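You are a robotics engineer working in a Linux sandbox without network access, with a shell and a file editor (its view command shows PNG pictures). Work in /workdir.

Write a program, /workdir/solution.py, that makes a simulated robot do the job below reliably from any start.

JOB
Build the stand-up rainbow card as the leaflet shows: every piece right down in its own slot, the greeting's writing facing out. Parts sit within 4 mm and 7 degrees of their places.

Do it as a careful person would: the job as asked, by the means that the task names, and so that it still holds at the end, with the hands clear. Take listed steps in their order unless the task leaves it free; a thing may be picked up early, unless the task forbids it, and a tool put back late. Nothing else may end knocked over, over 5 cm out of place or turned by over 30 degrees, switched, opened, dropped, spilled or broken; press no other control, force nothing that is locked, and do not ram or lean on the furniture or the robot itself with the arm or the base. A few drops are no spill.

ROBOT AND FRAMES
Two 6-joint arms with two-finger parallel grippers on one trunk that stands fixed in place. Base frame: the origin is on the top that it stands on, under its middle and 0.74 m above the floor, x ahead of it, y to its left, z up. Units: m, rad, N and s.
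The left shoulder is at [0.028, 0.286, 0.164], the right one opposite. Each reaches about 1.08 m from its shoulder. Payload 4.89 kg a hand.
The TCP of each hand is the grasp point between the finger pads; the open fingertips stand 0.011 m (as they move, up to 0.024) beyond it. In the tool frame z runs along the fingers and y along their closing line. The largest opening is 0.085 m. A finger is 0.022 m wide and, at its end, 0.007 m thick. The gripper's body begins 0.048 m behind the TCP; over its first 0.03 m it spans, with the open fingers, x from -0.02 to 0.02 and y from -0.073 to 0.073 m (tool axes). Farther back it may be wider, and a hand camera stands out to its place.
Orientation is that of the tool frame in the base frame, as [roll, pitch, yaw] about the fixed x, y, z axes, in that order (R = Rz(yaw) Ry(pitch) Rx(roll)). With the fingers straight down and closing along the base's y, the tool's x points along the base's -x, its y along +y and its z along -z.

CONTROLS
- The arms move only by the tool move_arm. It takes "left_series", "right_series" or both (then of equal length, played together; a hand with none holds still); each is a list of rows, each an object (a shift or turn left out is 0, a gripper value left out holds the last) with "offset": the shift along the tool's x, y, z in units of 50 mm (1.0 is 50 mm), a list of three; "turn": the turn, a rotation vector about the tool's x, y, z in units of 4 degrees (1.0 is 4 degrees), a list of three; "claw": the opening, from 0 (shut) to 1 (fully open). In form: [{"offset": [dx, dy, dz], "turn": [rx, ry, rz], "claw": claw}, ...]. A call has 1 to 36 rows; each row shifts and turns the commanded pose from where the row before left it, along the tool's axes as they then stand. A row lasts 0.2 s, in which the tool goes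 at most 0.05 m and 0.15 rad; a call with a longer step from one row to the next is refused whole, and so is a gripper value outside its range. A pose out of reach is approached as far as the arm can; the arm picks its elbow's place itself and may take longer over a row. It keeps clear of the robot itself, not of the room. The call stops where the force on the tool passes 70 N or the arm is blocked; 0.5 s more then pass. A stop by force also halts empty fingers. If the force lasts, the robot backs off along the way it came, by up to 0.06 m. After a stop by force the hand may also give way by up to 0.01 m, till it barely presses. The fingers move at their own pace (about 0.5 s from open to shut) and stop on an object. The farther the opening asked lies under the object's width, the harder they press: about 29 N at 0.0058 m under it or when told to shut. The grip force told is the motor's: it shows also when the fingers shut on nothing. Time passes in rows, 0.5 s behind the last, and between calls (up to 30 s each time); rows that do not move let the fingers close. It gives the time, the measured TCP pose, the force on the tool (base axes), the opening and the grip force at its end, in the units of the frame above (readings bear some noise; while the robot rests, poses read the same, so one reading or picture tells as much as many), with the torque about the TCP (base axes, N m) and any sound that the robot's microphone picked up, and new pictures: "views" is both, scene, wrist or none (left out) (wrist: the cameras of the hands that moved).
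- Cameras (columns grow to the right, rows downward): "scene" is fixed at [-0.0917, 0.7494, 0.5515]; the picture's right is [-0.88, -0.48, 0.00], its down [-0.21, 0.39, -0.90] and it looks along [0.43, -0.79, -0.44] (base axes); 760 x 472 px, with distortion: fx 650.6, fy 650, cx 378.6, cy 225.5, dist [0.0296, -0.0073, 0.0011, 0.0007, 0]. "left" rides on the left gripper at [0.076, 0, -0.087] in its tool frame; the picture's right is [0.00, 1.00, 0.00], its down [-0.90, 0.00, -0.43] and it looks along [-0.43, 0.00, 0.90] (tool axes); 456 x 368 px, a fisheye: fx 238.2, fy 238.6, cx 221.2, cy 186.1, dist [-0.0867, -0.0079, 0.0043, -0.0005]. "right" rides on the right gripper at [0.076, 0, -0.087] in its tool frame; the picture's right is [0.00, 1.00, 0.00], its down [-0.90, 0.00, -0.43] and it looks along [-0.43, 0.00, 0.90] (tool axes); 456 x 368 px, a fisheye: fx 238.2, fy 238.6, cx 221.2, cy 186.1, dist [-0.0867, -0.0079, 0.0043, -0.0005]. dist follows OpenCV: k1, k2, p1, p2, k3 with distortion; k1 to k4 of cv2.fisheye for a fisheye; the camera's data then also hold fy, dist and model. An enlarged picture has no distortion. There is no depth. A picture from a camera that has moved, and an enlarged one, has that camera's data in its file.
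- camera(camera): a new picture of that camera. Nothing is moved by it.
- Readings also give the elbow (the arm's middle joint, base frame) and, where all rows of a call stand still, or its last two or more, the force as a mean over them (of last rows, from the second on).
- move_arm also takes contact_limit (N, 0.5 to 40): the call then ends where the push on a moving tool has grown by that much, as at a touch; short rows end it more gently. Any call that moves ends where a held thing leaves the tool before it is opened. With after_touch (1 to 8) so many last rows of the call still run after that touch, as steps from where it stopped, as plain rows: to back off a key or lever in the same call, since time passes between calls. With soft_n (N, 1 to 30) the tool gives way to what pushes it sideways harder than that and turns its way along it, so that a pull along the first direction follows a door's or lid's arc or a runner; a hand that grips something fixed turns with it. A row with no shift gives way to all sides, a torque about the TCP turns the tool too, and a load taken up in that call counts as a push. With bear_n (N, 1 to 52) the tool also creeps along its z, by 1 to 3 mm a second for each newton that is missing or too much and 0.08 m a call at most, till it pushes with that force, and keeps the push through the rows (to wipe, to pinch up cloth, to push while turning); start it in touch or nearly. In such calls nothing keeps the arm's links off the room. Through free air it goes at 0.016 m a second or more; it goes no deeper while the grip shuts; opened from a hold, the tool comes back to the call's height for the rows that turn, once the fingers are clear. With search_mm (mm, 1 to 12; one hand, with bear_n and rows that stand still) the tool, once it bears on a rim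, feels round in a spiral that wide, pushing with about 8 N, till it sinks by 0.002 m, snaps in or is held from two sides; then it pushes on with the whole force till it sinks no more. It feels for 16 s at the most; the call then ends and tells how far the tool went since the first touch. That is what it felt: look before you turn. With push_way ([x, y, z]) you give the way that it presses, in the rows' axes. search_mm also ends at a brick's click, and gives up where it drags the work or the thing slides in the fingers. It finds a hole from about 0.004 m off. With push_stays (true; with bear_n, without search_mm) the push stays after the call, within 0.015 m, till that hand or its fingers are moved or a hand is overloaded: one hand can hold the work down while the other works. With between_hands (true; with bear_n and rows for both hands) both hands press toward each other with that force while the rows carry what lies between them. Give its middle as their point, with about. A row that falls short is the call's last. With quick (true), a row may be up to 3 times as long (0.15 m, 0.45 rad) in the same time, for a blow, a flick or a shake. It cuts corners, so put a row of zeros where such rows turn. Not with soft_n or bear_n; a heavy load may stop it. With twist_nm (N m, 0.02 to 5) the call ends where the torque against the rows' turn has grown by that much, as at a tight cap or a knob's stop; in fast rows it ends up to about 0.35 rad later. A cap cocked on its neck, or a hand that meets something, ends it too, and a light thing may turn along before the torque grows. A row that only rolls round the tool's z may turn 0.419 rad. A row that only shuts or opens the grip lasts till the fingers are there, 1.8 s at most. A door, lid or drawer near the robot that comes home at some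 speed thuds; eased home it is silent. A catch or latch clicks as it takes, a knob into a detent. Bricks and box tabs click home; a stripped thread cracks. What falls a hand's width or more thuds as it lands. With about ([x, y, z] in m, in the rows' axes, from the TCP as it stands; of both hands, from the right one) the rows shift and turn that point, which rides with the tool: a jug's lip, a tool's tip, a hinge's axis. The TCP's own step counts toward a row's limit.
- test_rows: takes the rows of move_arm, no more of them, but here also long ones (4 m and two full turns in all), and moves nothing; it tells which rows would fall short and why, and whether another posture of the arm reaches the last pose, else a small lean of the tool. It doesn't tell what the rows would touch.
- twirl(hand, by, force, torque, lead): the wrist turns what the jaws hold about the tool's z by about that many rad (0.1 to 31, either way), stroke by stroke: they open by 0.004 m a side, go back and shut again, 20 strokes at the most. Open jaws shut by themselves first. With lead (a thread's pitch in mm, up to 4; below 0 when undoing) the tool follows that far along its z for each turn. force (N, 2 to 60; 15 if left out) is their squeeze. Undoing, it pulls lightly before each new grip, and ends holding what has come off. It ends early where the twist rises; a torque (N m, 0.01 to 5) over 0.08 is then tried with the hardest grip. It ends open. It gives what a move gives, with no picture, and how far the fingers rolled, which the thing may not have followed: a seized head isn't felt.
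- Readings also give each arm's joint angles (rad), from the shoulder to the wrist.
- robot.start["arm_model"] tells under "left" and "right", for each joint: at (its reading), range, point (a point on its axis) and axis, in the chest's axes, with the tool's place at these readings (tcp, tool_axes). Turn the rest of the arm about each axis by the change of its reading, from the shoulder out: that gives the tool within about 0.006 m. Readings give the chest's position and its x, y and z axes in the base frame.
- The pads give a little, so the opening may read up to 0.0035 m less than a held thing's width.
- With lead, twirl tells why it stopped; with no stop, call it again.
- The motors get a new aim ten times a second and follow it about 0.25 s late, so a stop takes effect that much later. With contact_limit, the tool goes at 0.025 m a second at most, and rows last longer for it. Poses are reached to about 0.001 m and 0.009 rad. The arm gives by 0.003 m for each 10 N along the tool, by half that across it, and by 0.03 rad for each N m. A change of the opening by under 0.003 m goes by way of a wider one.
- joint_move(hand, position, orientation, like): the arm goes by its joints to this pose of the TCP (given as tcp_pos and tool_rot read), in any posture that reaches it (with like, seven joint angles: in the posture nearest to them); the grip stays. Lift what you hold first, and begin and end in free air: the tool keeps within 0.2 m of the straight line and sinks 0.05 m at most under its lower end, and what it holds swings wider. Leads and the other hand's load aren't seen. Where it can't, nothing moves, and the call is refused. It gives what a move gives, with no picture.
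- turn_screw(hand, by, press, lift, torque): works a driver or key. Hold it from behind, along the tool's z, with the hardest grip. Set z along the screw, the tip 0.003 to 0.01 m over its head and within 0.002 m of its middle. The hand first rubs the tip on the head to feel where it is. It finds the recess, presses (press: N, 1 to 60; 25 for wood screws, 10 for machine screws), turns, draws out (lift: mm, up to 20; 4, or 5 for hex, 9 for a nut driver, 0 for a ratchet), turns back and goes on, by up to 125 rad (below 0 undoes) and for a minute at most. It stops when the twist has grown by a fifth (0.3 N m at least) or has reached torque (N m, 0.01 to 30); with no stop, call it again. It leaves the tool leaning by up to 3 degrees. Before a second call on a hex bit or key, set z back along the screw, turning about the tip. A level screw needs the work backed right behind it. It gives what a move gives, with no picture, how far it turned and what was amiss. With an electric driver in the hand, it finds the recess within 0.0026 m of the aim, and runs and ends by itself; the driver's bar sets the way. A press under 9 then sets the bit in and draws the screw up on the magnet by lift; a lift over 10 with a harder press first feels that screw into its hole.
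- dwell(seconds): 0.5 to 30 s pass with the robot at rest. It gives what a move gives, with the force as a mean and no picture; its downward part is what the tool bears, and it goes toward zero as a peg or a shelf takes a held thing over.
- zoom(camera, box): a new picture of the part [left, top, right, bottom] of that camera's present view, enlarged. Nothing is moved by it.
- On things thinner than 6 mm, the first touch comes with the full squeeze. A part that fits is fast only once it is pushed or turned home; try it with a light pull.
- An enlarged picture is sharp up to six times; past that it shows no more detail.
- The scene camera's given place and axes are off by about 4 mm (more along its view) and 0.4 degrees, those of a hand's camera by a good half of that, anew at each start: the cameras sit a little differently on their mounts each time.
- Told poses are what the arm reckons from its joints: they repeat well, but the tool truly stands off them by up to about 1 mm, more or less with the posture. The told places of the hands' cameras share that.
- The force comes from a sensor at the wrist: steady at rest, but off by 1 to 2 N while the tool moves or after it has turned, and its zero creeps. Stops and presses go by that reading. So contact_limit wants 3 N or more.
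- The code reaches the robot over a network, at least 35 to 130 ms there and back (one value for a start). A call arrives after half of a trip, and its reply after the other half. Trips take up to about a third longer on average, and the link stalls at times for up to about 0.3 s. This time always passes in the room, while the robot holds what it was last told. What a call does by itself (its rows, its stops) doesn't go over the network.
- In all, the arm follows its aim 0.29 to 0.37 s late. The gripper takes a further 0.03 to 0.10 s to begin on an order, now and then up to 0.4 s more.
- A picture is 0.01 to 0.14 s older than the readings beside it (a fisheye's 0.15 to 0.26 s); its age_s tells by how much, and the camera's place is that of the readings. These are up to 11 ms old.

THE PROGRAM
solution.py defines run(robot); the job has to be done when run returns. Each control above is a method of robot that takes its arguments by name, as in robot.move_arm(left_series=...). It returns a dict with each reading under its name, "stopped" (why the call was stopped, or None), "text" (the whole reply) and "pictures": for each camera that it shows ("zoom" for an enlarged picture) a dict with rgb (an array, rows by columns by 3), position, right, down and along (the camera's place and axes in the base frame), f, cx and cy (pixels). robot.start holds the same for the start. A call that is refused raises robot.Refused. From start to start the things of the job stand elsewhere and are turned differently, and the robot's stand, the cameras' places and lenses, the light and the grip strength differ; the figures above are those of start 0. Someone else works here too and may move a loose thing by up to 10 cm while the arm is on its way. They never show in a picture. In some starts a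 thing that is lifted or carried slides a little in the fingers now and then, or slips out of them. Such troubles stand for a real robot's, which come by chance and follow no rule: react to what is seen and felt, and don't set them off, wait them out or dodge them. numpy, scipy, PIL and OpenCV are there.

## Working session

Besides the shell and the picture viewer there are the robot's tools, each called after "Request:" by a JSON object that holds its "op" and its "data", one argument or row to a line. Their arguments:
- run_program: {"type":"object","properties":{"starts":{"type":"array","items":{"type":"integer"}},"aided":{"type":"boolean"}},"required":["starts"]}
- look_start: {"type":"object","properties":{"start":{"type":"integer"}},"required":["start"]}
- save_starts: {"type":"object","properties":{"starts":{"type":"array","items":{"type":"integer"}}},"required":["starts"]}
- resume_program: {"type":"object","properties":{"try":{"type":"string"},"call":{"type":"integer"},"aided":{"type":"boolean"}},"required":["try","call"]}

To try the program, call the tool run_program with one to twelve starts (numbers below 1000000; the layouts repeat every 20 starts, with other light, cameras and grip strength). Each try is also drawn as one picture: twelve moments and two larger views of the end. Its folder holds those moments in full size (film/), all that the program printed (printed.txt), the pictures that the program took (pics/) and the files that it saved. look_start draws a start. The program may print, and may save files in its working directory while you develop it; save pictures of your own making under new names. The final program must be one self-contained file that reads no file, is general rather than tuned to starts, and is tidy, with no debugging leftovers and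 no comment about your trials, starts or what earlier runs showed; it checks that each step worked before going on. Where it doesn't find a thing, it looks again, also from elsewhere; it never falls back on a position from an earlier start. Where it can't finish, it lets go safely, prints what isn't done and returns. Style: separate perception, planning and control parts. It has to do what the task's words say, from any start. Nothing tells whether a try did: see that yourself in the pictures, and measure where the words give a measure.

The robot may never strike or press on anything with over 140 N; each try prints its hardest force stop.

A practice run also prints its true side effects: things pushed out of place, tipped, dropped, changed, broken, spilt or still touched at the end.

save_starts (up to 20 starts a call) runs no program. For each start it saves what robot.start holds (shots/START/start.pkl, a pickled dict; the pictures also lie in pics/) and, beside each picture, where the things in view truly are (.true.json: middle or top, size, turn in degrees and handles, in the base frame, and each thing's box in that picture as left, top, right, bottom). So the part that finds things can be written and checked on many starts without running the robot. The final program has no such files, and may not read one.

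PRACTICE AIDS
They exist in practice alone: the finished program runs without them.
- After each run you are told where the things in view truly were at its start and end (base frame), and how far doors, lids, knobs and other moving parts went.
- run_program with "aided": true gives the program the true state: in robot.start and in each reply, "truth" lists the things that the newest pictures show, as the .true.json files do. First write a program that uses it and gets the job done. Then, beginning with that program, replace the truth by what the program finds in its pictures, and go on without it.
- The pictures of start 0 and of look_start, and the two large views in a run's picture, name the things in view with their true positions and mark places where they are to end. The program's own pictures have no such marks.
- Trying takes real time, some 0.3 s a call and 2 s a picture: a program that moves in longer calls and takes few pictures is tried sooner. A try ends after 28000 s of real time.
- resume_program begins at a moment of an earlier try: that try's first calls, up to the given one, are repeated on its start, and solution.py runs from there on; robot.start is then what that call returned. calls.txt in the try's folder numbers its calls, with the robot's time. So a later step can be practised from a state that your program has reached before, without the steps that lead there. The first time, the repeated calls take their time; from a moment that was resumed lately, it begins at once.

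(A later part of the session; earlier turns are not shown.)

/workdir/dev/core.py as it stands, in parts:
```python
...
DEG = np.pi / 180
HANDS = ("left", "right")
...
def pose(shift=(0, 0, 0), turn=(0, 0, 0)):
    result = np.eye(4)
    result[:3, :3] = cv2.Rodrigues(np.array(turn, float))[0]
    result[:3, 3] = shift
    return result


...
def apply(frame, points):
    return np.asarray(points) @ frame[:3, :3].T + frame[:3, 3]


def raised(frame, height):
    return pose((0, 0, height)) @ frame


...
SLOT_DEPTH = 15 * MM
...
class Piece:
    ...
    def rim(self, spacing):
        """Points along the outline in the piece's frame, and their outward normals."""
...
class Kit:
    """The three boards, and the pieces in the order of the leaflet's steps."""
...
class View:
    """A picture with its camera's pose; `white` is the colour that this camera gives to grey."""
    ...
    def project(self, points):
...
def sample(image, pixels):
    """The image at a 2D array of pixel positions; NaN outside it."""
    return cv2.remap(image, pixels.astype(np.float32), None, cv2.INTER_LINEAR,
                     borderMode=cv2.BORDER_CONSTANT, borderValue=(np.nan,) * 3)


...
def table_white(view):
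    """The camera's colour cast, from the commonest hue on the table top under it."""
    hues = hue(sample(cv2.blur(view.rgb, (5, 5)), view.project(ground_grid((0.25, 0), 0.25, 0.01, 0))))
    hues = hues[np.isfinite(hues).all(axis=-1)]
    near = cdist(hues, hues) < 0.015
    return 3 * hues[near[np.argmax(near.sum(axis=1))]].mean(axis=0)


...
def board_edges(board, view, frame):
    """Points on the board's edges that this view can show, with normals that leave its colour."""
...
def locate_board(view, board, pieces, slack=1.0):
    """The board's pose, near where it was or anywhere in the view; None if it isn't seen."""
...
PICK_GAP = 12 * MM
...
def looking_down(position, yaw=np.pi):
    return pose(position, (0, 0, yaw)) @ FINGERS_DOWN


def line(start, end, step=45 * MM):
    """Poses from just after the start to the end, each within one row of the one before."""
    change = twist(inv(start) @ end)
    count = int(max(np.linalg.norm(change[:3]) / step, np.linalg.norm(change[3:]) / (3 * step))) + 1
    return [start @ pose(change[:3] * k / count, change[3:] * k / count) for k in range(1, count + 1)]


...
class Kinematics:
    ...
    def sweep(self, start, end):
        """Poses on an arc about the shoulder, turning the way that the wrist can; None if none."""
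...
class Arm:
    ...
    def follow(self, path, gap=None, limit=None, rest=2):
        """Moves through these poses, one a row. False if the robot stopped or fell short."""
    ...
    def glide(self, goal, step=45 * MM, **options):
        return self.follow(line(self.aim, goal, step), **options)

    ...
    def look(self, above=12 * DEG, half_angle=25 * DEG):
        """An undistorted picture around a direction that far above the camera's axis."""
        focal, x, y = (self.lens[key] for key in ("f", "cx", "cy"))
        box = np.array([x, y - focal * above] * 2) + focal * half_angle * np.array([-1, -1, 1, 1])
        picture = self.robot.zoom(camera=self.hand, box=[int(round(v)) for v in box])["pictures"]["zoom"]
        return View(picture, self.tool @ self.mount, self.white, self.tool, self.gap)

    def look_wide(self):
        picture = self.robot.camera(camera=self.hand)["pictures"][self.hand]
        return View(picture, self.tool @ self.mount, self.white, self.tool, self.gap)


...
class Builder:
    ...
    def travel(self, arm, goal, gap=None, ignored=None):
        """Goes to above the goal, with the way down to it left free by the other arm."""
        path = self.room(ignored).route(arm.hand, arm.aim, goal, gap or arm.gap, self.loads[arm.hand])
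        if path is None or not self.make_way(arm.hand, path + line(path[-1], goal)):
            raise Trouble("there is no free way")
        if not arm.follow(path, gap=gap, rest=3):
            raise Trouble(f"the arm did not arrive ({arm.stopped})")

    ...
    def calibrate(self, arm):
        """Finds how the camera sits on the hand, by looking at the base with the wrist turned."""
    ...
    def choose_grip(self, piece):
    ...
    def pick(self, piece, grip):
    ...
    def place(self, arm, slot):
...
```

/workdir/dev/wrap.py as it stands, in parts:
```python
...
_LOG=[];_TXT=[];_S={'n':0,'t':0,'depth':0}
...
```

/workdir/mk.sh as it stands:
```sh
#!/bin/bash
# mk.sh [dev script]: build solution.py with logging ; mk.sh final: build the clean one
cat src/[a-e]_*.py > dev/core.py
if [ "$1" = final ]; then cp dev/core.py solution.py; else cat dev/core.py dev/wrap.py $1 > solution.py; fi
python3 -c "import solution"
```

```bash
cd /workdir && echo $PYTHONPATH; python3 dev/plan_test.py 6 13 0; cat runs/009_start6/trace.txt | cut -c1-200 | head -150
```

```text
6 r+0 r+-25 l--25 r+0 r+0 r+0 l-15 l-0 l-0t14 r+0 r+0 r+0 r+15 l-15 467 3
13 r+0 r+-25 l--25 r+0 r-0 r+0 l-15 l-0 l-0t14 r+0 r+0 r+0 r+15 l-15 479 3
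0 l+0 r+-25 l+25 r+0 r-0 l+0 l-15 l+0 l-0t14 r+0 r+0 r+0 r+15 l+15 705 4
[0 0] > survey 
[1 1.1]    move l 2  [482.2 351.1 419.6] F [-0.1, -0.2, -0.3] gap 0.012 0.1 
[2 2.7]    move r 2  [ 539.2 -154.4  419.8] F [0.0, 0.0, -0.3] gap 0.012 0.1 
[3 4.8]    move r 7  [ 399.9 -220.1  419.8] F [-0.68, -0.29, -0.4] gap 0.012 0.0 
[4 6.9]    move l 7  [399.8 220.4 419.5] F [-0.23, -0.64, -0.15] gap 0.012 0.0 
[5 6.9]   table_white -> [1.   1.01 0.99] cpu 0.1
[5 6.9]   fit_board card base -> ([ 300.13   58.72   17.03   -0.03   -4.4  2553.56], 0.4286) cpu 0.1
[5 6.9]   fit_board card base -> ([ 300.13   58.72   17.04    0.04   -4.37 2553.7 ], 0.4286) cpu 0.0
[5 6.9]   fit_board card base -> ([ 302.44   61.58   15.16    0.17   -0.88 -588.08], 0.8312) cpu 0.1
[5 6.9]   fit_board card base -> ([ 302.44   61.58   15.17    0.12   -0.88 -588.22], 0.8312) cpu 0.1
[5 6.9]   fit_board card base -> ([ 357.58   21.64   21.96   -0.33   -2.63 2541.69], 0.0390) cpu 0.1
[5 6.9]   fit_board card base -> ([ 357.61   21.6    21.84   -0.34   -2.68 2542.11], 0.0390) cpu 0.1
[5 6.9]   fit_board card base -> ([ 357.37   24.35   13.57   -1.65    0.58 -584.65], 0.0325) cpu 0.1
[5 6.9]   fit_board card base -> ([ 351.34   27.95   12.83   -1.27    1.11 -588.58], 0.0909) cpu 0.1
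[5 6.9]   locate_board card base -> [ 302.44   61.58   15.17    0.12   -0.88 -588.22] cpu 0.8
[5 6.9]   fit_board wide rack -> ([ 329.16  360.88   17.25   -0.44    0.17 1464.83], 0.3462) cpu 0.0
[5 6.9]   fit_board wide rack -> ([ 329.16  360.88   17.26   -0.51    0.19 1464.81], 0.3600) cpu 0.0
[5 6.9]   fit_board wide rack -> ([  328.67   360.93    17.16     0.24    -0.76 -1678.26], 0.3968) cpu 0.0
[5 6.9]   fit_board wide rack -> ([  328.78   360.91    17.15     0.19    -0.69 -1677.84], 0.4138) cpu 0.0
[5 6.9]   fit_board wide rack -> ([ 343.25 -216.82   18.27   -0.47   -0.82 1594.53], 0.3295) cpu 0.1
[5 6.9]   fit_board wide rack -> ([ 337.68 -216.41   17.12   -0.17    0.44 1521.74], 0.6571) cpu 0.1
[5 6.9]   fit_board wide rack -> ([  338.65  -215.32    19.       0.25    -0.16 -1619.82], 0.2388) cpu 0.0
[5 6.9]   fit_board wide rack -> ([  338.12  -216.61    16.89    -0.18    -0.31 -1619.4 ], 0.3846) cpu 0.0
[5 6.9]   locate_board wide rack -> [ 337.68 -216.41   17.12   -0.17    0.44 1521.74] cpu 0.6
[5 6.9]   fit_board narrow rack -> ([ 338.47 -196.17   17.56   -0.11    0.29 1521.22], 0.8333) cpu 0.0
[5 6.9]   fit_board narrow rack -> ([ 338.47 -196.14   17.56   -0.11    0.29 1521.18], 0.8889) cpu 0.0
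[5 6.9]   fit_board narrow rack -> ([  338.53  -196.2     17.55    -0.29    -0.13 -1619.54], 0.7969) cpu 0.0
[5 6.9]   fit_board narrow rack -> ([  338.49  -196.13    17.56    -0.3     -0.1  -1620.07], 0.8462) cpu 0.0
[5 6.9]   fit_board narrow rack -> ([ 363.2   369.92   15.89    0.26   -0.34 3035.06], 0.5000) cpu 0.0
[5 6.9]   fit_board narrow rack -> ([ 363.2   369.93   15.77    0.29   -0.28 3035.17], 0.5000) cpu 0.0
[5 6.9]   fit_board narrow rack -> ([ 363.05  370.     15.11   -0.41    0.38 -104.32], 0.5200) cpu 0.0
[5 6.9]   fit_board narrow rack -> ([ 363.06  369.99   15.14   -0.44    0.39 -104.21], 0.5248) cpu 0.0
[5 6.9]   locate_board narrow rack -> [  338.49  -196.13    17.56    -0.3     -0.1  -1620.07] cpu 0.5
[6 6.9]   table_white -> [0.92 1.03 1.05] cpu 0.0
[6 6.9]   fit_board card base -> ([ 300.83   62.49   20.13    5.23    1.74 -585.41], 0.8312) cpu 0.1
[6 6.9]   locate_board card base -> [ 300.83   62.49   20.13    5.23    1.74 -585.41] cpu 0.1
[6 6.9]   fit_board wide rack -> ([ 338.24 -208.72   19.47   -0.04    0.04 1526.79], 0.0847) cpu 0.0
[6 6.9]   fit_board wide rack -> ([ 333.62 -170.07   19.      0.      0.   1526.37], 0.0133) cpu 0.0
[6 6.9]   fit_board wide rack -> ([ 331.31 -169.9    19.56   -0.1    -0.01 1526.24], 0.3077) cpu 0.0
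[6 6.9]   fit_board wide rack -> ([ 333.92 -237.67   19.      0.      0.   1500.98], 0.0000) cpu 0.0
[6 6.9]   fit_board wide rack -> ([ 333.92 -237.67   19.      0.      0.   1500.98], 0.0000) cpu 0.0
[6 6.9]   locate_board wide rack -> None cpu 0.4
[6 6.9]   fit_board narrow rack -> ([  338.02  -189.75    23.38     0.84    -0.04 -1616.53], 0.3000) cpu 0.0
[6 6.9]   fit_board narrow rack -> ([  338.    -189.71    23.25     0.42    -0.2  -1616.19], 0.4500) cpu 0.0
[6 6.9]   fit_board narrow rack -> ([  338.02  -189.72    23.22     0.41    -0.19 -1616.25], 0.4500) cpu 0.0
[6 6.9]   fit_board narrow rack -> ([  403.1   -192.69    23.24     0.24     0.22 -1617.66], 0.0161) cpu 0.0
[6 6.9]   fit_board narrow rack -> ([  403.12  -192.69    23.23     0.25     0.21 -1617.59], 0.0145) cpu 0.0
[6 6.9]   locate_board narrow rack -> None cpu 0.4
[6 6.9] > calibrate  left
[7 13.7]    move l 15  [302.6  61.7 235.2] F [-4.27, -2.97, -1.72] gap 0.012 0.0 
[8 13.7]   fit_board card base -> ([ 303.56   62.42   17.31    1.05   -2.61 -587.47], 1.0000) cpu 0.0
[8 13.7]   locate_board card base -> [ 303.56   62.42   17.31    1.05   -2.61 -587.47] cpu 0.0
[9 15.6]    move l 5  [303.5  63.  216.5] F [-4.24, -2.67, -1.89] gap 0.012 0.1 
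[10 17.4]    move l 6  [303.1  62.6 116.7] F [-4.13, -3.04, -1.85] gap 0.012 0.0 
[11 17.4]   fit_board card base -> ([ 303.39   62.56   16.94    1.03   -2.01 -587.81], 1.0000) cpu 0.0
[11 17.4]   locate_board card base -> [ 303.39   62.56   16.94    1.03   -2.01 -587.81] cpu 0.0
[12 22.5]    move l 21  [303.6  62.9 216.3] F [2.21, 1.18, 0.54] gap 0.012 0.0 
[13 24.4]    move l 6  [303.3  63.3 117.1] F [2.61, 1.19, 0.16] gap 0.012 0.0 
[14 24.4]   fit_board card base -> ([ 304.52   60.63   17.18    2.66   -0.12 -587.28], 1.0000) cpu 0.0
[14 24.4]   locate_board card base -> [ 304.52   60.63   17.18    2.66   -0.12 -587.28] cpu 0.0
[15 26.6]    move l 7  [304.7  60.4 236.6] F [2.13, 1.2, 0.54] gap 0.012 0.1 
[16 26.6]   fit_board card base -> ([ 304.45   61.04   17.46    2.37    1.15 -587.35], 0.9926) cpu 0.0
[16 26.6]   locate_board card base -> [ 304.45   61.04   17.46    2.37    1.15 -587.35] cpu 0.0
[17 31.2]    move l 19  [304.8  60.8 236.7] F [6.65, 3.84, 1.8] gap 0.012 0.0 
[18 31.2]   fit_board card base -> ([ 302.56   60.76   17.49    1.75   -3.61 -586.82], 1.0000) cpu 0.0
[18 31.2]   locate_board card base -> [ 302.56   60.76   17.49    1.75   -3.61 -586.82] cpu 0.0
[19 33.1]    move l 5  [302.9  60.8 216.5] F [6.76, 3.78, 1.63] gap 0.012 0.0 
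[20 35.0]    move l 6  [302.6  60.3 116.8] F [6.72, 3.47, 1.66] gap 0.012 0.0 
[21 35.0]   fit_board card base -> ([ 302.68   60.53   17.21    3.14   -2.4  -586.4 ], 0.9920) cpu 0.0
[21 35.0]   locate_board card base -> [ 302.68   60.53   17.21    3.14   -2.4  -586.4 ] cpu 0.0
[21 35.0]   solve_mount -> ([  77.44   -0.3   -89.07 -350.27 -349.9  1542.04], 1.6192) cpu 0.0
[21 35.0] > calibrate  right
[22 40.7]    move l 24  [437.3 350.6 419.7] F [-0.7, -0.8, -0.5] gap 0.012 0.1 
[23 46.6]    move r 26  [302.5  60.2 237.3] F [8.35, 1.52, 1.11] gap 0.012 0.1 
[24 46.6]   fit_board card base -> ([ 304.53   60.62   23.      2.21   -4.45 -582.28], 0.9776) cpu 0.0
[24 46.6]   locate_board card base -> [ 304.53   60.62   23.      2.21   -4.45 -582.28] cpu 0.0
[25 48.4]    move r 5  [304.3  60.3 217. ] F [8.84, 1.55, 1.03] gap 0.012 0.1 
[26 50.3]    move r 6  [304.6  60.4 123.6] F [9.07, 1.22, 0.62] gap 0.012 0.1 
[27 50.3]   fit_board card base -> ([ 303.97   60.45   23.05    1.42   -3.49 -581.83], 1.0000) cpu 0.0
[27 50.3]   locate_board card base -> [ 303.97   60.45   23.05    1.42   -3.49 -581.83] cpu 0.0
[28 55.3]    move r 21  [304.   60.2 216.8] F [3.26, 0.39, 0.39] gap 0.012 0.0 
[29 57.2]    move r 6  [304.1  60.5 123.8] F [3.48, 0.7, 0.31] gap 0.012 0.1 
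[30 57.2]   fit_board card base -> ([ 302.4    60.14   22.73   -0.6     1.13 -583.51], 1.0000) cpu 0.0
[30 57.2]   locate_board card base -> [ 302.4    60.14   22.73   -0.6     1.13 -583.51] cpu 0.0
[31 59.5]    move r 7  [302.7  60.  243.4] F [3.42, 0.16, 0.24] gap 0.012 0.0 
[32 59.5]   fit_board card base -> ([ 302.09   59.92   22.86   -0.6     1.49 -583.47], 1.0000) cpu 0.0
[32 59.5]   locate_board card base -> [ 302.09   59.92   22.86   -0.6     1.49 -583.47] cpu 0.0
[33 64.1]    move r 19  [302.8  60.2 243.1] F [-5.43, -0.61, -0.92] gap 0.012 0.1 
[34 64.1]   fit_board card base -> ([ 302.83   61.95   23.01    4.31    2.76 -583.12], 0.9793) cpu 0.0
[34 64.1]   locate_board card base -> [ 302.83   61.95   23.01    4.31    2.76 -583.12] cpu 0.0
[35 65.9]    move r 5  [303.9  62.4 217.2] F [-5.34, -0.66, -0.78] gap 0.012 0.1 
[36 67.9]    move r 6  [303.7  62.3 123.2] F [-5.45, -0.65, -0.95] gap 0.012 0.0 
[37 67.9]   fit_board card base -> ([ 302.97   61.73   22.91    3.07    2.45 -583.26], 0.9915) cpu 0.0
[37 67.9]   locate_board card base -> [ 302.97   61.73   22.91    3.07    2.45 -583.26] cpu 0.0
[37 67.9]   solve_mount -> ([  75.65   -0.16  -83.5  -351.67 -351.3  1542.26], 1.5424) cpu 0.0
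[37 67.9] > choose_grip  greeting banner
[37 67.9] ! choose_grip Trouble('no hand can take it there')
[37 67.9] Traceback (most recent call last):
  File "solution.py", line 1118, in run
    (globals().get('_dev') or _run)(_Robot(robot))
    ~~~~~~~~~~~~~~~~~~~~~~~~~~~~~~~^^^^^^^^^^^^^^^
  File "solution.py", line 1048, in run
    Builder(robot).build()
    ~~~~~~~~~~~~~~~~~~~~^^
  File "solution.py", line 1042, in build
    grip = self.choose_grip(piece)
  File "solution.py", line 1097, in g
    try: r=f(*a,**k)
           ~^^^^^^^^
  File "solution.py", line 963, in choose_grip
    raise Trouble("no hand can take it there")
<run_path>.Trouble: no hand can take it there

[37 67.9] real 80
```

```bash
cd /workdir && ls runs/009_start6 runs/009_start6/pics | head -40; cat dev/t8.py; cat dev/sheet.py; head -c 600 runs/009_start6/calls.txt
```

```text
runs/009_start6:
calls.txt
film
film.png
log.pkl
pics
printed.txt
solution.py
trace.txt

runs/009_start6/pics:
000_left.json
000_left.png
000_right.json
000_right.png
000_scene.json
000_scene.png
006_left.json
006_left.png
007_right.json
007_right.png
010_zoom.json
010_zoom.png
013_zoom.json
013_zoom.png
017_zoom.json
017_zoom.png
019_zoom.json
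019_zoom.png
022_zoom.json
022_zoom.png
025_zoom.json
025_zoom.png
030_zoom.json
030_zoom.png
033_zoom.json
033_zoom.png
037_zoom.json
037_zoom.png
039_zoom.json
from edge import *
from sheet import sheet
def grid(p,o,ex,ey,xr,yr,res,step,gain=1):
    im,xs,ys=rect(p,np.array(o,float),np.array(ex,float),np.array(ey,float),xr,yr,res);im=np.ascontiguousarray((255*(im[:,:,::-1]/255.)**(1/gain)).astype(np.uint8));ov=im.copy()
    for v in np.arange(-300,300,step):
        i=int(round((v/1e3-xs[0])/res));j=int(round((ys[0]-v/1e3)/res))
        cv2.line(ov,(i,0),(i,2000),(255,255,0),1);cv2.line(ov,(0,j),(2000,j),(255,255,0),1)
    im=cv2.addWeighted(im,.75,ov,.25,0)
    for v in np.arange(-300,300,step*2):
        i=int(round((v/1e3-xs[0])/res));j=int(round((ys[0]-v/1e3)/res))
        cv2.putText(im,str(v),(i,10),0,.35,(0,255,255));cv2.putText(im,str(v),(0,j),0,.35,(0,255,255))
    return im
if __name__=='__main__':
    L={l['tag']:l for l in pickle.load(open('runs/007_start13/log.pkl','rb'))}
    ims=[]
    l=L['greeting bannerF'];ims.append(grid(l['pic'],l['state']['right_tcp_pos'],[-1,0,0],[0,0,1],(-.1,.14),(-.06,.18),0.0005,10,2))
    for n,h in(('greeting banner',.039),('pink paper balloon',.133),('paper sun',.157)):
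        l=L[n+'L'];ims.append(grid(l['pic'],np.array(l['state']['right_tcp_pos'])-[0,0,.012+h],[-1,0,0],[0,0,1],(-.048,.048),(h-.08,h+.016),0.0002,5))
    L={l['tag']:l for l in pickle.load(open('runs/004_start6/log.pkl','rb'))}
    l=L['claw0'];R=Rot.from_euler('xyz',l['state']['left_tool_rot']).as_matrix()
    ims.append(grid(l['pic'],l['state']['left_tcp_pos']+R[:,0]*.012,R[:,1],-R[:,2],(-.072,.072),(-.04,.104),0.0003,10,2.5))
    import json
    p=json.load(open('shots/8/pics/000_scene.json'));p['rgb']=cv2.imread('shots/8/pics/000_scene.png')[:,:,::-1]
    im=cv2.imread('runs/003_start6/l1.png');ims.append(cv2.resize(im[50:146,510:606],None,fx=5,fy=5,interpolation=cv2.INTER_CUBIC))
    sheet(ims,'pics/sheet.png',3)
import sys,pickle,cv2,numpy as np
def sheet(ims,out,cols=3,labels=None,scale=1):
    H=max(i.shape[0] for i in ims);W=max(i.shape[1] for i in ims)
    rows=(len(ims)+cols-1)//cols
    S=np.zeros((rows*H,cols*W,3),np.uint8)
    for k,i in enumerate(ims):
        i=np.ascontiguousarray(i).copy()
        if labels: cv2.putText(i,str(labels[k]),(3,14),0,0.5,(0,255,255),1)
        S[k//cols*H:k//cols*H+i.shape[0],k%cols*W:k%cols*W+i.shape[1]]=i
    if scale!=1: S=cv2.resize(S,None,fx=scale,fy=scale,interpolation=cv2.INTER_AREA if scale<1 else cv2.INTER_CUBIC)
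    cv2.imwrite(out,S)
if __name__=='__main__':
    L=pickle.load(open(sys.argv[1]+'/log.pkl','rb'))
    tags=sys.argv[3:]
    L=[l for l in L if (not tags or l['tag'] in tags)]
    for l in L: print(l['tag'],l['box'],l['pic']['rgb'].shape,l['pic']['f'],l['pic']['cx'],l['pic']['cy'])
    sheet([l['pic']['rgb'][:,:,::-1] for l in L],'pics/sheet.png',int(sys.argv[2]),[l['tag'] for l in L])
1 1.1 s move_arm
2 2.7 s move_arm
3 4.8 s move_arm
4 6.9 s move_arm
5 7.0 s camera
6 9.1 s camera
7 13.7 s move_arm
8 13.8 s zoom
9 15.6 s move_arm
10 17.4 s move_arm
11 17.5 s zoom
12 22.5 s move_arm
13 24.4 s move_arm
14 24.5 s zoom
15 26.6 s move_arm
16 26.7 s zoom
17 31.2 s move_arm
18 31.3 s zoom
19 33.1 s move_arm
20 35.0 s move_arm
21 35.1 s zoom
22 40.7 s move_arm
23 46.6 s move_arm
24 46.7 s zoom
25 48.4 s move_arm
26 50.3 s move_arm
27 50.4 s zoom
28 55.3 s move_arm
29 57.2 s move_arm
30 57.3 s zoom
31 59.5 s move_arm
32 59.5 s zoom
33 64.1 s move_arm
34 64.2 s zoom
35 65.9 s move_ar
```

```bash
cd /workdir && df -h . | tail -1 && cat runs/009_start6/pics/010_zoom.json | head -c 600; cat > dev/lg.py <<'E'
import glob,json,pickle,sys,os
from core import *
import core
from sheet import sheet
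np.set_printoptions(suppress=True,linewidth=220,precision=2)
class Run:
    def __init__(s,name):
        s.dir=glob.glob(f'runs/{int(name):03d}_*')[0]
        s.log=pickle.load(open(s.dir+'/log.pkl','rb'))
        s.calls={l[1]:l for l in s.log if l[0]=='call'}
        files=sorted((f for f in glob.glob(s.dir+'/pics/*.png') if not os.path.basename(f).startswith('000')),key=lambda f:int(os.path.basename(f).split('_')[0]))
        ns=[n for n,l in s.calls.items() if l[2] in('zoom','camera')]
        s.files=dict(zip(ns[::-1],files[::-1]))
    def pic(s,n):
        p=json.load(open(s.files[n][:-4]+'.json'));p['rgb']=cv2.imread(s.files[n])[:,:,::-1];return p
    def view(s,rec):
        v=View(s.pic(rec[1]),rec[2],rec[3],rec[4],rec[5]);v.call=rec[1];return v
    def fn(s,name): return [l for l in s.log if l[0]=='fn' and l[2]==name]
    def kit(s,rec):
        k=Kit()
        for p,w in zip(k.pieces,rec[1]): p.slot=w and getattr(p,w)
        for b,f in zip(k.boards,rec[2]): b.pose=f
        return k
def bgr(view,scale=1,gamma=1):
    im=(255*(np.clip(view.rgb[:,:,::-1],0,255)/255)**(1/gamma)).astype(np.uint8)
    return np.ascontiguousarray(cv2.resize(im,None,fx=scale,fy=scale,interpolation=cv2.INTER_CUBIC))
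def dots(im,view,pts,col=(255,0,255),scale=1):
    for u,v in (view.project(pts)+.5)*scale-.5:
        if 0<=u<im.shape[1]-1 and 0<=v<im.shape[0]-1: im[int(round(v)),int(round(u))]=col
def draw_board(im,view,board,frame,pieces=(),scale=1):
    dots(im,view,apply(frame,board_edges(board,view,frame)[0]),(255,0,255),scale)
    for p in pieces:
        if p.slot and p.slot.board is board:
            for y in (-1.5e-3,1.5e-3): dots(im,view,apply(frame@pose((p.slot.x,p.slot.y+y,-SLOT_DEPTH)),p.rim(2e-3)[0]),(255,255,0),scale)
def topview(view,frame,half=(.125,.135),res=.0005,step=10,z=0):
    xs=np.arange(-half[0],half[0],res);ys=np.arange(half[1],-half[1],-res)
    X,Y=np.meshgrid(xs,ys);im=np.nan_to_num(sample(view.rgb,view.project(apply(frame,np.dstack([X,Y,0*X+z])))))
    im=np.ascontiguousarray(np.clip(im,0,255).astype(np.uint8)[:,:,::-1]);ov=im.copy()
    if step:
        for v in np.arange(-300,300,step):
            i=int(round((v/1e3-xs[0])/res));j=int(round((ys[0]-v/1e3)/res))
            cv2.line(ov,(i,0),(i,2000),(255,255,0),1);cv2.line(ov,(0,j),(2000,j),(255,255,0),1)
        im=cv2.addWeighted(im,.85,ov,.15,0)
        for v in np.arange(-300,300,step*2):
            i=int(round((v/1e3-xs[0])/res));j=int(round((ys[0]-v/1e3)/res))
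            cv2.putText(im,str(v),(i,10),0,.35,(0,255,255));cv2.putText(im,str(v),(0,j),0,.35,(0,255,255))
    return im
E
cat > dev/d1.py <<'E'

def _dev(robot):
    b=Builder(robot)
    T={t['name']:t for t in robot.start['truth']}
    for arm in b.arms.values():
        arm.glide(raised(arm.aim, 0.42 - arm.aim[2, 3]), gap=PICK_GAP, rest=0)
    for arm in b.arms.values():
        m=b.models[arm.hand]
        arm.follow(m.sweep(arm.aim,looking_down((.4,m.side*.22,.42))),rest=3)
        v=arm.look_wide();arm.white=table_white(v)
        T.update({t['name']:t for t in _LOG[-1][4]['truth']})
    def P(n,dy=0): t=T[n];return pose(t['centre'][:2]+[.019],(0,0,t['yaw']*DEG))@pose((0,dy,0))
    for bd,p in zip(b.kit.boards,[P('slotted card base'),P('yellow rainbow arch'),P('greeting banner',.084)]): bd.pose=p
    for arm in b.arms.values(): b.calibrate(arm)
    s0=b.sight
    def sight(arm,board):
        if board is b.kit.base: return s0(arm,board)
        v=arm.look();locate_board(v,board,b.kit.pieces);return v,0
    b.sight=sight
    for piece in b.kit.pieces:
        grip=b.choose_grip(piece);b.pick(piece,grip);b.place(b.arms[grip.hand],piece.goal)
    for h,bd in zip(HANDS,b.kit.boards[1:]):
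        a=b.arms[h]
        for z,yaw in((.25,0),(.25,np.pi),(.15,np.pi/2)):
            spot=looking_down(bd.pose[:3,3]+(0.02,0,z),yaw)
            b.travel(a,spot);a.glide(spot);sight(a,bd)
E
./mk.sh dev/d1.py
```

```text
/dev/vda        252G  1.6G   80G   2% /
{"position": [0.2916, -0.0139, 0.3228], "right": [-0.9903, 0.1394, 0.0011], "down": [0.1263, 0.8932, 0.4316], "along": [0.0592, 0.4276, -0.902], "f": 371.5, "cx": 228.4, "cy": 349.7, "age_s": 0.226}
```

Request:
{"op": "run_program", "data": {
  "starts": [6],
  "aided": true
}}

```text
start 6: the program ran to its end; ended at 446 s after 271 calls; force stops 0; side effects: rb red is still touched; picture: runs/010_start6/film.png
truly, at the start (base frame, m): slotted card base middle [0.303, 0.061, 0.01], turned -34.0 degrees; greeting banner middle [0.256, -0.185, 0.024], turned -93.0 degrees; paper cloud middle [0.31, -0.141, 0.03], turned -93.0 degrees; paper cloud middle [0.305, -0.235, 0.03], turned -93.0 degrees; purple rainbow arch middle [0.245, 0.367, 0.034], turned -96.0 degrees; blue rainbow arch middle [0.279, 0.364, 0.04], turned -96.0 degrees; green rainbow arch middle [0.313, 0.36, 0.046], turned -96.0 degrees; yellow rainbow arch middle [0.347, 0.357, 0.052], turned -96.0 degrees; orange rainbow arch middle [0.38, 0.353, 0.058], turned -96.0 degrees; red rainbow arch middle [0.414, 0.35, 0.064], turned -96.0 degrees; pink paper balloon middle [0.366, -0.148, 0.071], turned -93.0 degrees; teal paper balloon middle [0.361, -0.232, 0.083], turned -93.0 degrees; purple paper balloon middle [0.421, -0.232, 0.086], turned -93.0 degrees; paper sun middle [0.425, -0.153, 0.083], turned -93.0 degrees; sky panel middle [0.447, 0.347, 0.09], turned -96.0 degrees; rainbow card leaflet middle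 [0.601, 0.049, 0.133], turned -93.0 degrees
truly, at the end (base frame, m): slotted card base middle [0.302, 0.061, 0.01], turned -34.0 degrees; greeting banner middle [0.267, 0.009, 0.024], turned -33.0 degrees; paper cloud middle [0.217, 0.059, 0.03], turned -33.0 degrees; paper cloud middle [0.332, -0.018, 0.03], turned -33.0 degrees; purple rainbow arch middle [0.282, 0.032, 0.034], turned -33.0 degrees; blue rainbow arch middle [0.29, 0.043, 0.04], turned -34.0 degrees; green rainbow arch middle [0.298, 0.054, 0.046], turned -34.0 degrees; yellow rainbow arch middle [0.304, 0.065, 0.052], turned -34.0 degrees; orange rainbow arch middle [0.311, 0.075, 0.058], turned -34.0 degrees; red rainbow arch middle [0.318, 0.088, 0.084], turned -33.0 degrees; pink paper balloon middle [0.367, -0.148, 0.071], turned -93.0 degrees; teal paper balloon middle [0.361, -0.232, 0.083], turned -93.0 degrees; purple paper balloon middle [0.421, -0.233, 0.086], turned -93.0 degrees; paper sun middle [0.425, -0.153, 0.083], turned -93.0 degrees; sky panel middle [0.453, 0.347, 0.09], turned -96.0 degrees; rainbow card leaflet middle [0.601, 0.049, 0.133], turned -93.0 degrees
_dev
    grip=b.choose_grip(piece);b.pick(piece,grip);b.place(b.arms[grip.hand],piece.goal)
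                                                 ~~~~~~~^^^^^^^^^^^^^^^^^^^^^^^^^^^^^^
  File "solution.py", line 1097, in g
    try: r=f(*a,**k)
           ~^^^^^^^^
  File "solution.py", line 1031, in place
    raise Trouble("it does not go into its slot")
<run_path>.Trouble: it does not go into its slot
```

```bash
cd /workdir && grep -v "fit_board" runs/010_start6/trace.txt | cut -c1-190 | awk '/choose_grip  greeting/{f=1} /choose_grip  right cloud/{f=0} /choose_grip  orange/{f=1} f' | head -150
```

```text
[37 64.7] > choose_grip  greeting banner
[39 64.7]   choose_grip greeting banner -> Grip(right x0 side1.0 lean-0 tip0 cost0.0) cpu 0.2
[39 64.7] > pick  greeting banner Grip(right x0 side1.0 lean-0 tip0 cost0.0)
[40 71.2]    move r 26  [ 255.2 -184.9  218.9] F [5.81, 0.57, 0.46] gap 0.012 0.1 
[41 71.2]   locate_board narrow rack -> [  340.48  -188.61    19.19    -0.03     0.18 -1614.  ] cpu 0.0
[42 73.4]    move r 7  [ 255.7 -185.1   81.9] F [6.18, 0.92, 0.27] gap 0.012 0.1 
[43 76.1]    move r 10 4 [ 256.  -185.1   52.6] F [-0.14, 0.19, 0.01] gap 0.012 0.0 
[44 77.6]    move r 3  [ 256.  -185.    52.6] F [-0.14, 0.39, -0.21] gap 0.0029 34.7 
[45 77.6]   locate_board narrow rack -> [  340.59  -188.86    19.       0.09     0.05 -1613.17] cpu 0.0
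[46 80.4]    move r 10 15 [ 256.1 -185.2   76.7] F [0.06, -0.09, 0.21] gap 0.0029 34.6 
[46 80.4] > place  right card base
[47 84.1]    move r 15  [267.9   9.  243.8] F [1.74, 0.21, 0.19] gap 0.0029 34.2 
[48 84.1]   locate_board card base -> [ 303.1    60.79   19.36   -0.07   -0.32 -582.62] cpu 0.0
[49 85.1]    move r 1  [267.9   8.  243.9] F [2.0, 0.2, 0.8] gap 0.0029 34.8 
[50 88.2]    move r 12  [268.1   7.9  78.4] F [2.16, 0.14, 0.3] gap 0.0029 34.6 
[51 88.2]   locate_board card base -> [ 302.97   60.65   19.34    0.02   -0.21 -583.76] cpu 0.0
[52 90.6]    move r 8 4 [268.5   8.1  69.7] F [0.4, 0.03, 0.29] gap 0.0029 35.1 
[52 90.6]   align -> True cpu 0.0
[53 92.3]    move r 5 5 [268.2   8.2  65.7] F [-0.07, 0.09, -0.33] gap 0.0029 34.5 
[54 94.5]    move r 8 5 [268.3   8.3  55.1] F [-0.46, 0.13, -0.09] gap 0.0029 34.8 
[55 95.8]    move r 6 5 [268.3   8.3  54.7] F [0.2, 0.2, -0.1] gap 0.0029 34.8 stopped in row 3 (right hand): the force on the tool changed by as much as was asked; the commanded pose now li
[55 95.8]   insert -> 0.0018 cpu 0.0
[56 97.0]    move r 3  [268.3   8.3  54.6] F [0.13, 0.01, -0.38] gap 0.0075 0.1 
[57 99.3]    move r 8  [267.9   7.9  95.2] F [0.18, -0.34, -0.36] gap 0.0075 0.1 
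[58 99.3]   locate_board card base -> [ 303.     60.7    19.55    0.34   -0.17 -582.48] cpu 0.0
[58 99.3] > choose_grip  left cloud
[60 99.3]   choose_grip left cloud -> Grip(right x-11 side1.0 lean-25 tip0 cost1.7) cpu 0.2
[60 99.3] > pick  left cloud Grip(right x-11 side1.0 lean-25 tip0 cost1.7)
[61 103.9]    move r 17  [ 310.7 -130.5  221.8] F [-1.52, -0.42, -1.68] gap 0.0117 0.0 
[62 103.9]   locate_board narrow rack -> [  340.19  -188.85    19.1      0.1     -0.18 -1613.11] cpu 0.0
[63 106.1]    move r 7  [ 311.  -130.3   89.4] F [-1.13, -0.14, -1.59] gap 0.0117 0.0 
[64 108.8]    move r 10 4 [ 311.1 -130.5   59.2] F [-0.48, 0.19, -0.54] gap 0.0117 0.1 
[65 110.5]    move r 3  [ 310.7 -130.5   59.2] F [-1.75, 0.33, -0.35] gap 0.0031 34.4 
[66 110.5]   locate_board narrow rack -> [ 309.53 -155.53   18.73    0.14   -0.   3097.26] cpu 0.4
[67 113.7]    move r 10 15 [ 311.2 -130.5   83.7] F [0.48, -0.19, -0.66] gap 0.0031 34.3 
[67 113.7] > place  right card base
[68 118.0]    move r 18  [209.8  63.  248.5] F [2.29, 0.33, 0.88] gap 0.0031 35.1 
[69 118.0]   locate_board card base -> [ 302.83   60.73   19.27    0.11    0.06 -582.59] cpu 0.0
[70 119.0]    move r 1  [209.9  63.  248.5] F [2.4, 0.4, 0.7] gap 0.0031 34.3 
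[71 122.1]    move r 12  [210.1  62.6  84.7] F [2.92, 0.41, 0.81] gap 0.0031 34.5 
[72 122.1]   locate_board card base -> [ 303.1    61.08   19.28    0.55    0.57 -582.55] cpu 0.0
[73 124.5]    move r 8 4 [209.2  64.3  76.9] F [-0.34, -0.45, 0.11] gap 0.0031 34.8 
[74 126.8]    move r 8 4 [210.3  64.2  76.7] F [-0.12, 0.73, -0.07] gap 0.0031 34.4 
[75 129.1]    move r 8 4 [210.1  64.1  77.4] F [0.2, -0.34, 0.25] gap 0.0031 34.5 
[75 129.1]   align -> True cpu 0.0
[76 131.0]    move r 6 5 [209.1  64.3  72.5] F [0.56, -0.67, 0.33] gap 0.0031 35.0 
[77 132.1]    move r 8 5 [209.4  64.   72. ] F [-0.2, 0.6, -0.2] gap 0.0031 34.7 stopped in row 3 (right hand): the force on the tool changed by as much as was asked; the commanded pose now 
[77 132.1]   insert -> 0.0125 cpu 0.0
[78 134.0]    move r 6  [210.3  64.   84.2] F [-0.07, 0.15, -0.16] gap 0.0031 34.5 
[79 134.0]   locate_board card base -> [ 302.64   61.38   19.11    0.32    0.83 -583.25] cpu 0.0
[80 136.5]    move r 8 4 [209.5  63.8  77.3] F [0.4, 0.39, 0.19] gap 0.0031 35.1 
[80 136.5]   align -> True cpu 0.0
[81 138.3]    move r 6 5 [208.9  64.2  72.6] F [0.91, -0.64, 1.84] gap 0.0031 34.4 
[82 139.6]    move r 8 5 [208.9  63.7  71.8] F [0.0, -0.4, 0.1] gap 0.0031 34.9 stopped in row 3 (right hand): the force on the tool changed by as much as was asked; the commanded pose now l
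[82 139.6]   insert -> 0.0124 cpu 0.0
[83 141.5]    move r 6  [209.8  64.4  85. ] F [0.19, -0.31, -0.11] gap 0.0031 34.5 
[84 141.5]   locate_board card base -> [ 302.13   61.2    19.02    0.23    1.05 -584.02] cpu 0.0
[85 143.9]    move r 8 4 [208.4  63.4  76.4] F [0.33, 0.16, 0.26] gap 0.0031 34.7 
[86 146.2]    move r 8 4 [208.4  63.7  77.2] F [-0.08, -0.26, -0.33] gap 0.0031 34.6 
[87 148.5]    move r 8 4 [209.6  64.6  76.9] F [-0.32, 0.09, 0.16] gap 0.0031 34.7 
[88 150.8]    move r 8 4 [208.6  63.7  77. ] F [-0.31, -0.23, -0.22] gap 0.0031 34.6 
[89 153.1]    move r 8 4 [208.9  64.5  76.4] F [-0.16, 0.28, 0.23] gap 0.0031 34.9 
[89 153.1]   align -> True cpu 0.0
[90 154.9]    move r 6 5 [208.7  64.3  72. ] F [0.04, 0.0, -0.08] gap 0.0031 34.4 
[91 157.2]    move r 8 5 [208.9  64.3  61.2] F [0.4, -0.07, 0.31] gap 0.0031 34.5 
[92 158.9]    move r 5 5 [208.8  64.1  59. ] F [-0.3, -0.06, 1.7] gap 0.0031 34.5 
[93 160.5]    move r 5 5 [208.6  64.2  59. ] F [-0.72, -1.35, 8.07] gap 0.0031 35.3 stopped in row 5 (right hand): the force on the tool changed by as much as was asked; the commanded pose n
[93 160.5]   insert -> -0.0003 cpu 0.0
[94 161.8]    move r 3  [208.6  64.2  59. ] F [-0.4, 0.19, 0.06] gap 0.0073 0.1 
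[95 163.8]    move r 7  [208.5  64.3  98.8] F [-0.63, -0.19, -0.38] gap 0.0073 0.1 
[96 163.8]   locate_board card base -> [ 301.95   61.27   19.04    0.47    0.59 -583.8 ] cpu 0.0
[224 374.1] > choose_grip  orange arch
[226 374.1]   choose_grip orange arch -> Grip(left x0 side-1.0 lean-0 tip0 cost2.1) cpu 0.1
[226 374.1] > pick  orange arch Grip(left x0 side-1.0 lean-0 tip0 cost2.1)
[227 378.3]    move l 15  [380.2 353.4 218.7] F [2.66, 2.94, 1.11] gap 0.012 0.0 
[228 378.3]   locate_board wide rack -> [  346.28   357.77    18.46     0.2     -0.22 -1673.77] cpu 0.0
[229 380.2]    move l 5  [380.5 353.3 155. ] F [2.95, 2.7, 0.51] gap 0.012 0.2 
[230 382.8]    move l 10 4 [380.7 353.3 125.3] F [0.21, -0.09, 0.28] gap 0.012 0.0 
[231 384.3]    move l 3  [380.7 353.3 125.4] F [0.24, -0.05, 0.52] gap 0.0031 34.8 
[232 384.3]   locate_board wide rack -> [  346.52   357.76    18.41     0.42     0.17 -1674.81] cpu 0.1
[233 387.2]    move l 10 15 [380.4 353.2 150.3] F [-0.03, -0.06, -0.66] gap 0.0029 34.3 
[233 387.2] > place  left card base
[234 390.9]    move l 15  [311.7  75.  314.5] F [-3.55, -2.5, -1.23] gap 0.0029 35.0 
[235 390.9]   locate_board card base -> [ 302.87   62.21   18.84   -0.07   -0.08 -587.04] cpu 0.0
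[236 391.9]    move l 1  [311.6  75.8 314.4] F [-3.2, -1.8, -1.0] gap 0.0029 35.6 
[237 395.0]    move l 12  [311.3  76.1 150.1] F [-3.13, -2.05, -1.34] gap 0.0029 34.8 
[238 395.0]   locate_board card base -> [ 302.75   61.76   18.88    0.08   -0.65 -586.63] cpu 0.0
[239 397.4]    move l 8 4 [312.6  76.1 142.5] F [0.18, 0.29, -0.06] gap 0.0029 35.1 
[240 399.7]    move l 8 4 [312.5  76.  142.7] F [0.29, -0.45, -0.09] gap 0.0029 34.5 
[240 399.7]   align -> True cpu 0.0
[241 401.6]    move l 6 5 [312.6  75.8 138.3] F [-0.07, -0.04, 0.53] gap 0.0029 35.0 
[242 403.9]    move l 8 5 [312.6  75.4 127.6] F [0.13, 0.05, -0.15] gap 0.0029 35.9 
[243 405.2]    move l 6 5 [312.8  75.4 126.2] F [0.3, 0.3, 0.1] gap 0.0029 35.6 stopped in row 4 (left hand): the force on the tool changed by as much as was asked; the commanded pose now li
[243 405.2]   insert -> 0.0009 cpu 0.0
[244 406.5]    move l 3  [312.8  75.4 126.2] F [0.22, 0.16, -0.19] gap 0.0068 0.1 
[245 408.8]    move l 8  [312.6  75.7 166.4] F [0.08, -0.15, -0.41] gap 0.0068 0.0 
[246 408.8]   locate_board card base -> [ 302.49   62.02   18.75    0.13   -0.07 -588.37] cpu 0.0
[246 408.8] > choose_grip  red arch
[248 408.8]   choose_grip red arch -> Grip(left x0 side-1.0 lean-0 tip14 cost2.4) cpu 0.4
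[248 408.8] > pick  red arch Grip(left x0 side-1.0 lean-0 tip14 cost2.4)
[249 413.3]    move l 15  [409.4 350.  218.6] F [3.13, 1.77, 0.43] gap 0.012 0.1 
[250 413.3]   locate_board wide rack -> [  346.02   358.07    18.71     0.01     0.1  -1674.16] cpu 0.1
[251 415.0]    move l 4  [411.1 350.6 166.1] F [3.53, 1.57, 0.27] gap 0.012 0.1 
[252 417.7]    move l 10 4 [409.9 350.5 135.9] F [0.08, -0.05, 0.28] gap 0.012 0.1 
[253 419.2]    move l 3  [409.7 350.6 136.1] F [-2.11, -0.15, 0.82] gap 0.0047 37.1 
[254 419.2]   locate_board wide rack -> [  346.38   357.81    18.48     0.07     0.11 -1675.81] cpu 0.1
[255 422.0]    move l 10 15 [414.6 350.1 161.5] F [-0.18, 0.34, -0.26] gap 0.0029 34.5 
[255 422.0] > place  left card base
[256 425.7]    move l 15  [318.4  87.3 326.5] F [-3.23, -2.21, -0.82] gap 0.0029 34.5 
[257 425.7]   locate_board card base -> [ 302.7    62.32   18.81    0.16   -0.04 -588.34] cpu 0.0
[258 426.7]    move l 1  [318.4  87.3 326.4] F [-2.9, -1.7, -0.9] gap 0.0029 35.2 
[259 429.8]    move l 12  [319.7  88.2 161.1] F [-2.86, -1.81, -0.91] gap 0.0029 34.9 
[260 429.8]   locate_board card base -> [ 302.54   62.27   18.81    0.1    -0.18 -587.28] cpu 0.0
[261 432.2]    move l 8 4 [318.3  86.7 154.3] F [0.6, -0.35, 0.95] gap 0.0029 35.2 stopped in row 8 (left hand): the force on the tool changed by as much as was asked; the commanded pose now
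[261 432.2]   align -> False cpu 0.0
[262 433.6]    move l 6 5 [318.8  86.1 153.7] F [0.5, -0.2, 0.4] gap 0.0029 35.0 stopped in row 4 (left hand): the force on the tool changed by as much as was asked; the commanded pose now l
[262 433.6]   insert -> 0.0171 cpu 0.0
[263 435.3]    move l 5  [318.6  87.7 161.1] F [-0.2, -0.19, -0.41] gap 0.0029 34.7 
[264 435.3]   locate_board card base -> [ 302.52   62.12   18.58    0.19    0.02 -587.07] cpu 0.0
[265 437.4]    move l 8 4 [319.4  88.  156. ] F [-0.2, 0.1, 0.4] gap 0.0029 35.2 stopped in row 7 (left hand): the force on the tool changed by as much as was asked; the commanded pose now l
[265 437.4]   align -> False cpu 0.0
[266 438.7]    move l 7 5 [319.3  88.  155.8] F [0.0, 0.0, 0.5] gap 0.0029 35.4 stopped in row 3 (left hand): the force on the tool changed by as much as was asked; the commanded pose now li
[266 438.7]   insert -> 0.0195 cpu 0.0
[267 440.4]    move l 5  [319.1  87.4 160.5] F [0.0, 0.39, -0.23] gap 0.0029 34.8 
[268 440.4]   locate_board card base -> [ 302.4    62.15   18.48   -0.03   -0.23 -587.05] cpu 0.0
[269 442.7]    move l 8 4 [318.3  88.3 155.7] F [0.23, 0.21, 2.88] gap 0.0029 35.0 stopped in row 8 (left hand): the force on the tool changed by as much as was asked; the commanded pose now
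[269 442.7]   align -> False cpu 0.0
[270 444.0]    move l 7 5 [318.3  88.4 155.6] F [-0.3, 0.2, 1.2] gap 0.0029 34.9 stopped in row 3 (left hand): the force on the tool changed by as much as was asked; the commanded pose now l
[270 444.0]   insert -> 0.0194 cpu 0.0
[271 445.8]    move l 5  [319.1  87.1 160.7] F [-0.18, 0.45, -0.13] gap 0.0029 35.5 
[271 445.8] ! place Trouble('it does not go into its slot')
[271 445.8] Traceback (most recent call last):
  File "solution.py", line 1118, in run
    (globals().get('_dev') or _run)(_Robot(robot))
    ~~~~~~~~~~~~~~~~~~~~~~~~~~~~~~~^^^^^^^^^^^^^^^
  File "solution.py", line 1144, in _dev
    grip=b.choose_grip(piece);b.pick(piece,grip);b.place(b.arms[grip.hand],piece.goal)
                                                 ~~~~~~~^^^^^^^^^^^^^^^^^^^^^^^^^^^^^^
  File "solution.py", line 1097, in g
    try: r=f(*a,**k)
           ~^^^^^^^^
  File "solution.py", line 1031, in place
    raise Trouble("it does not go into its slot")
<run_path>.Trouble: it does not go into its slot

[271 445.8] real 548
```

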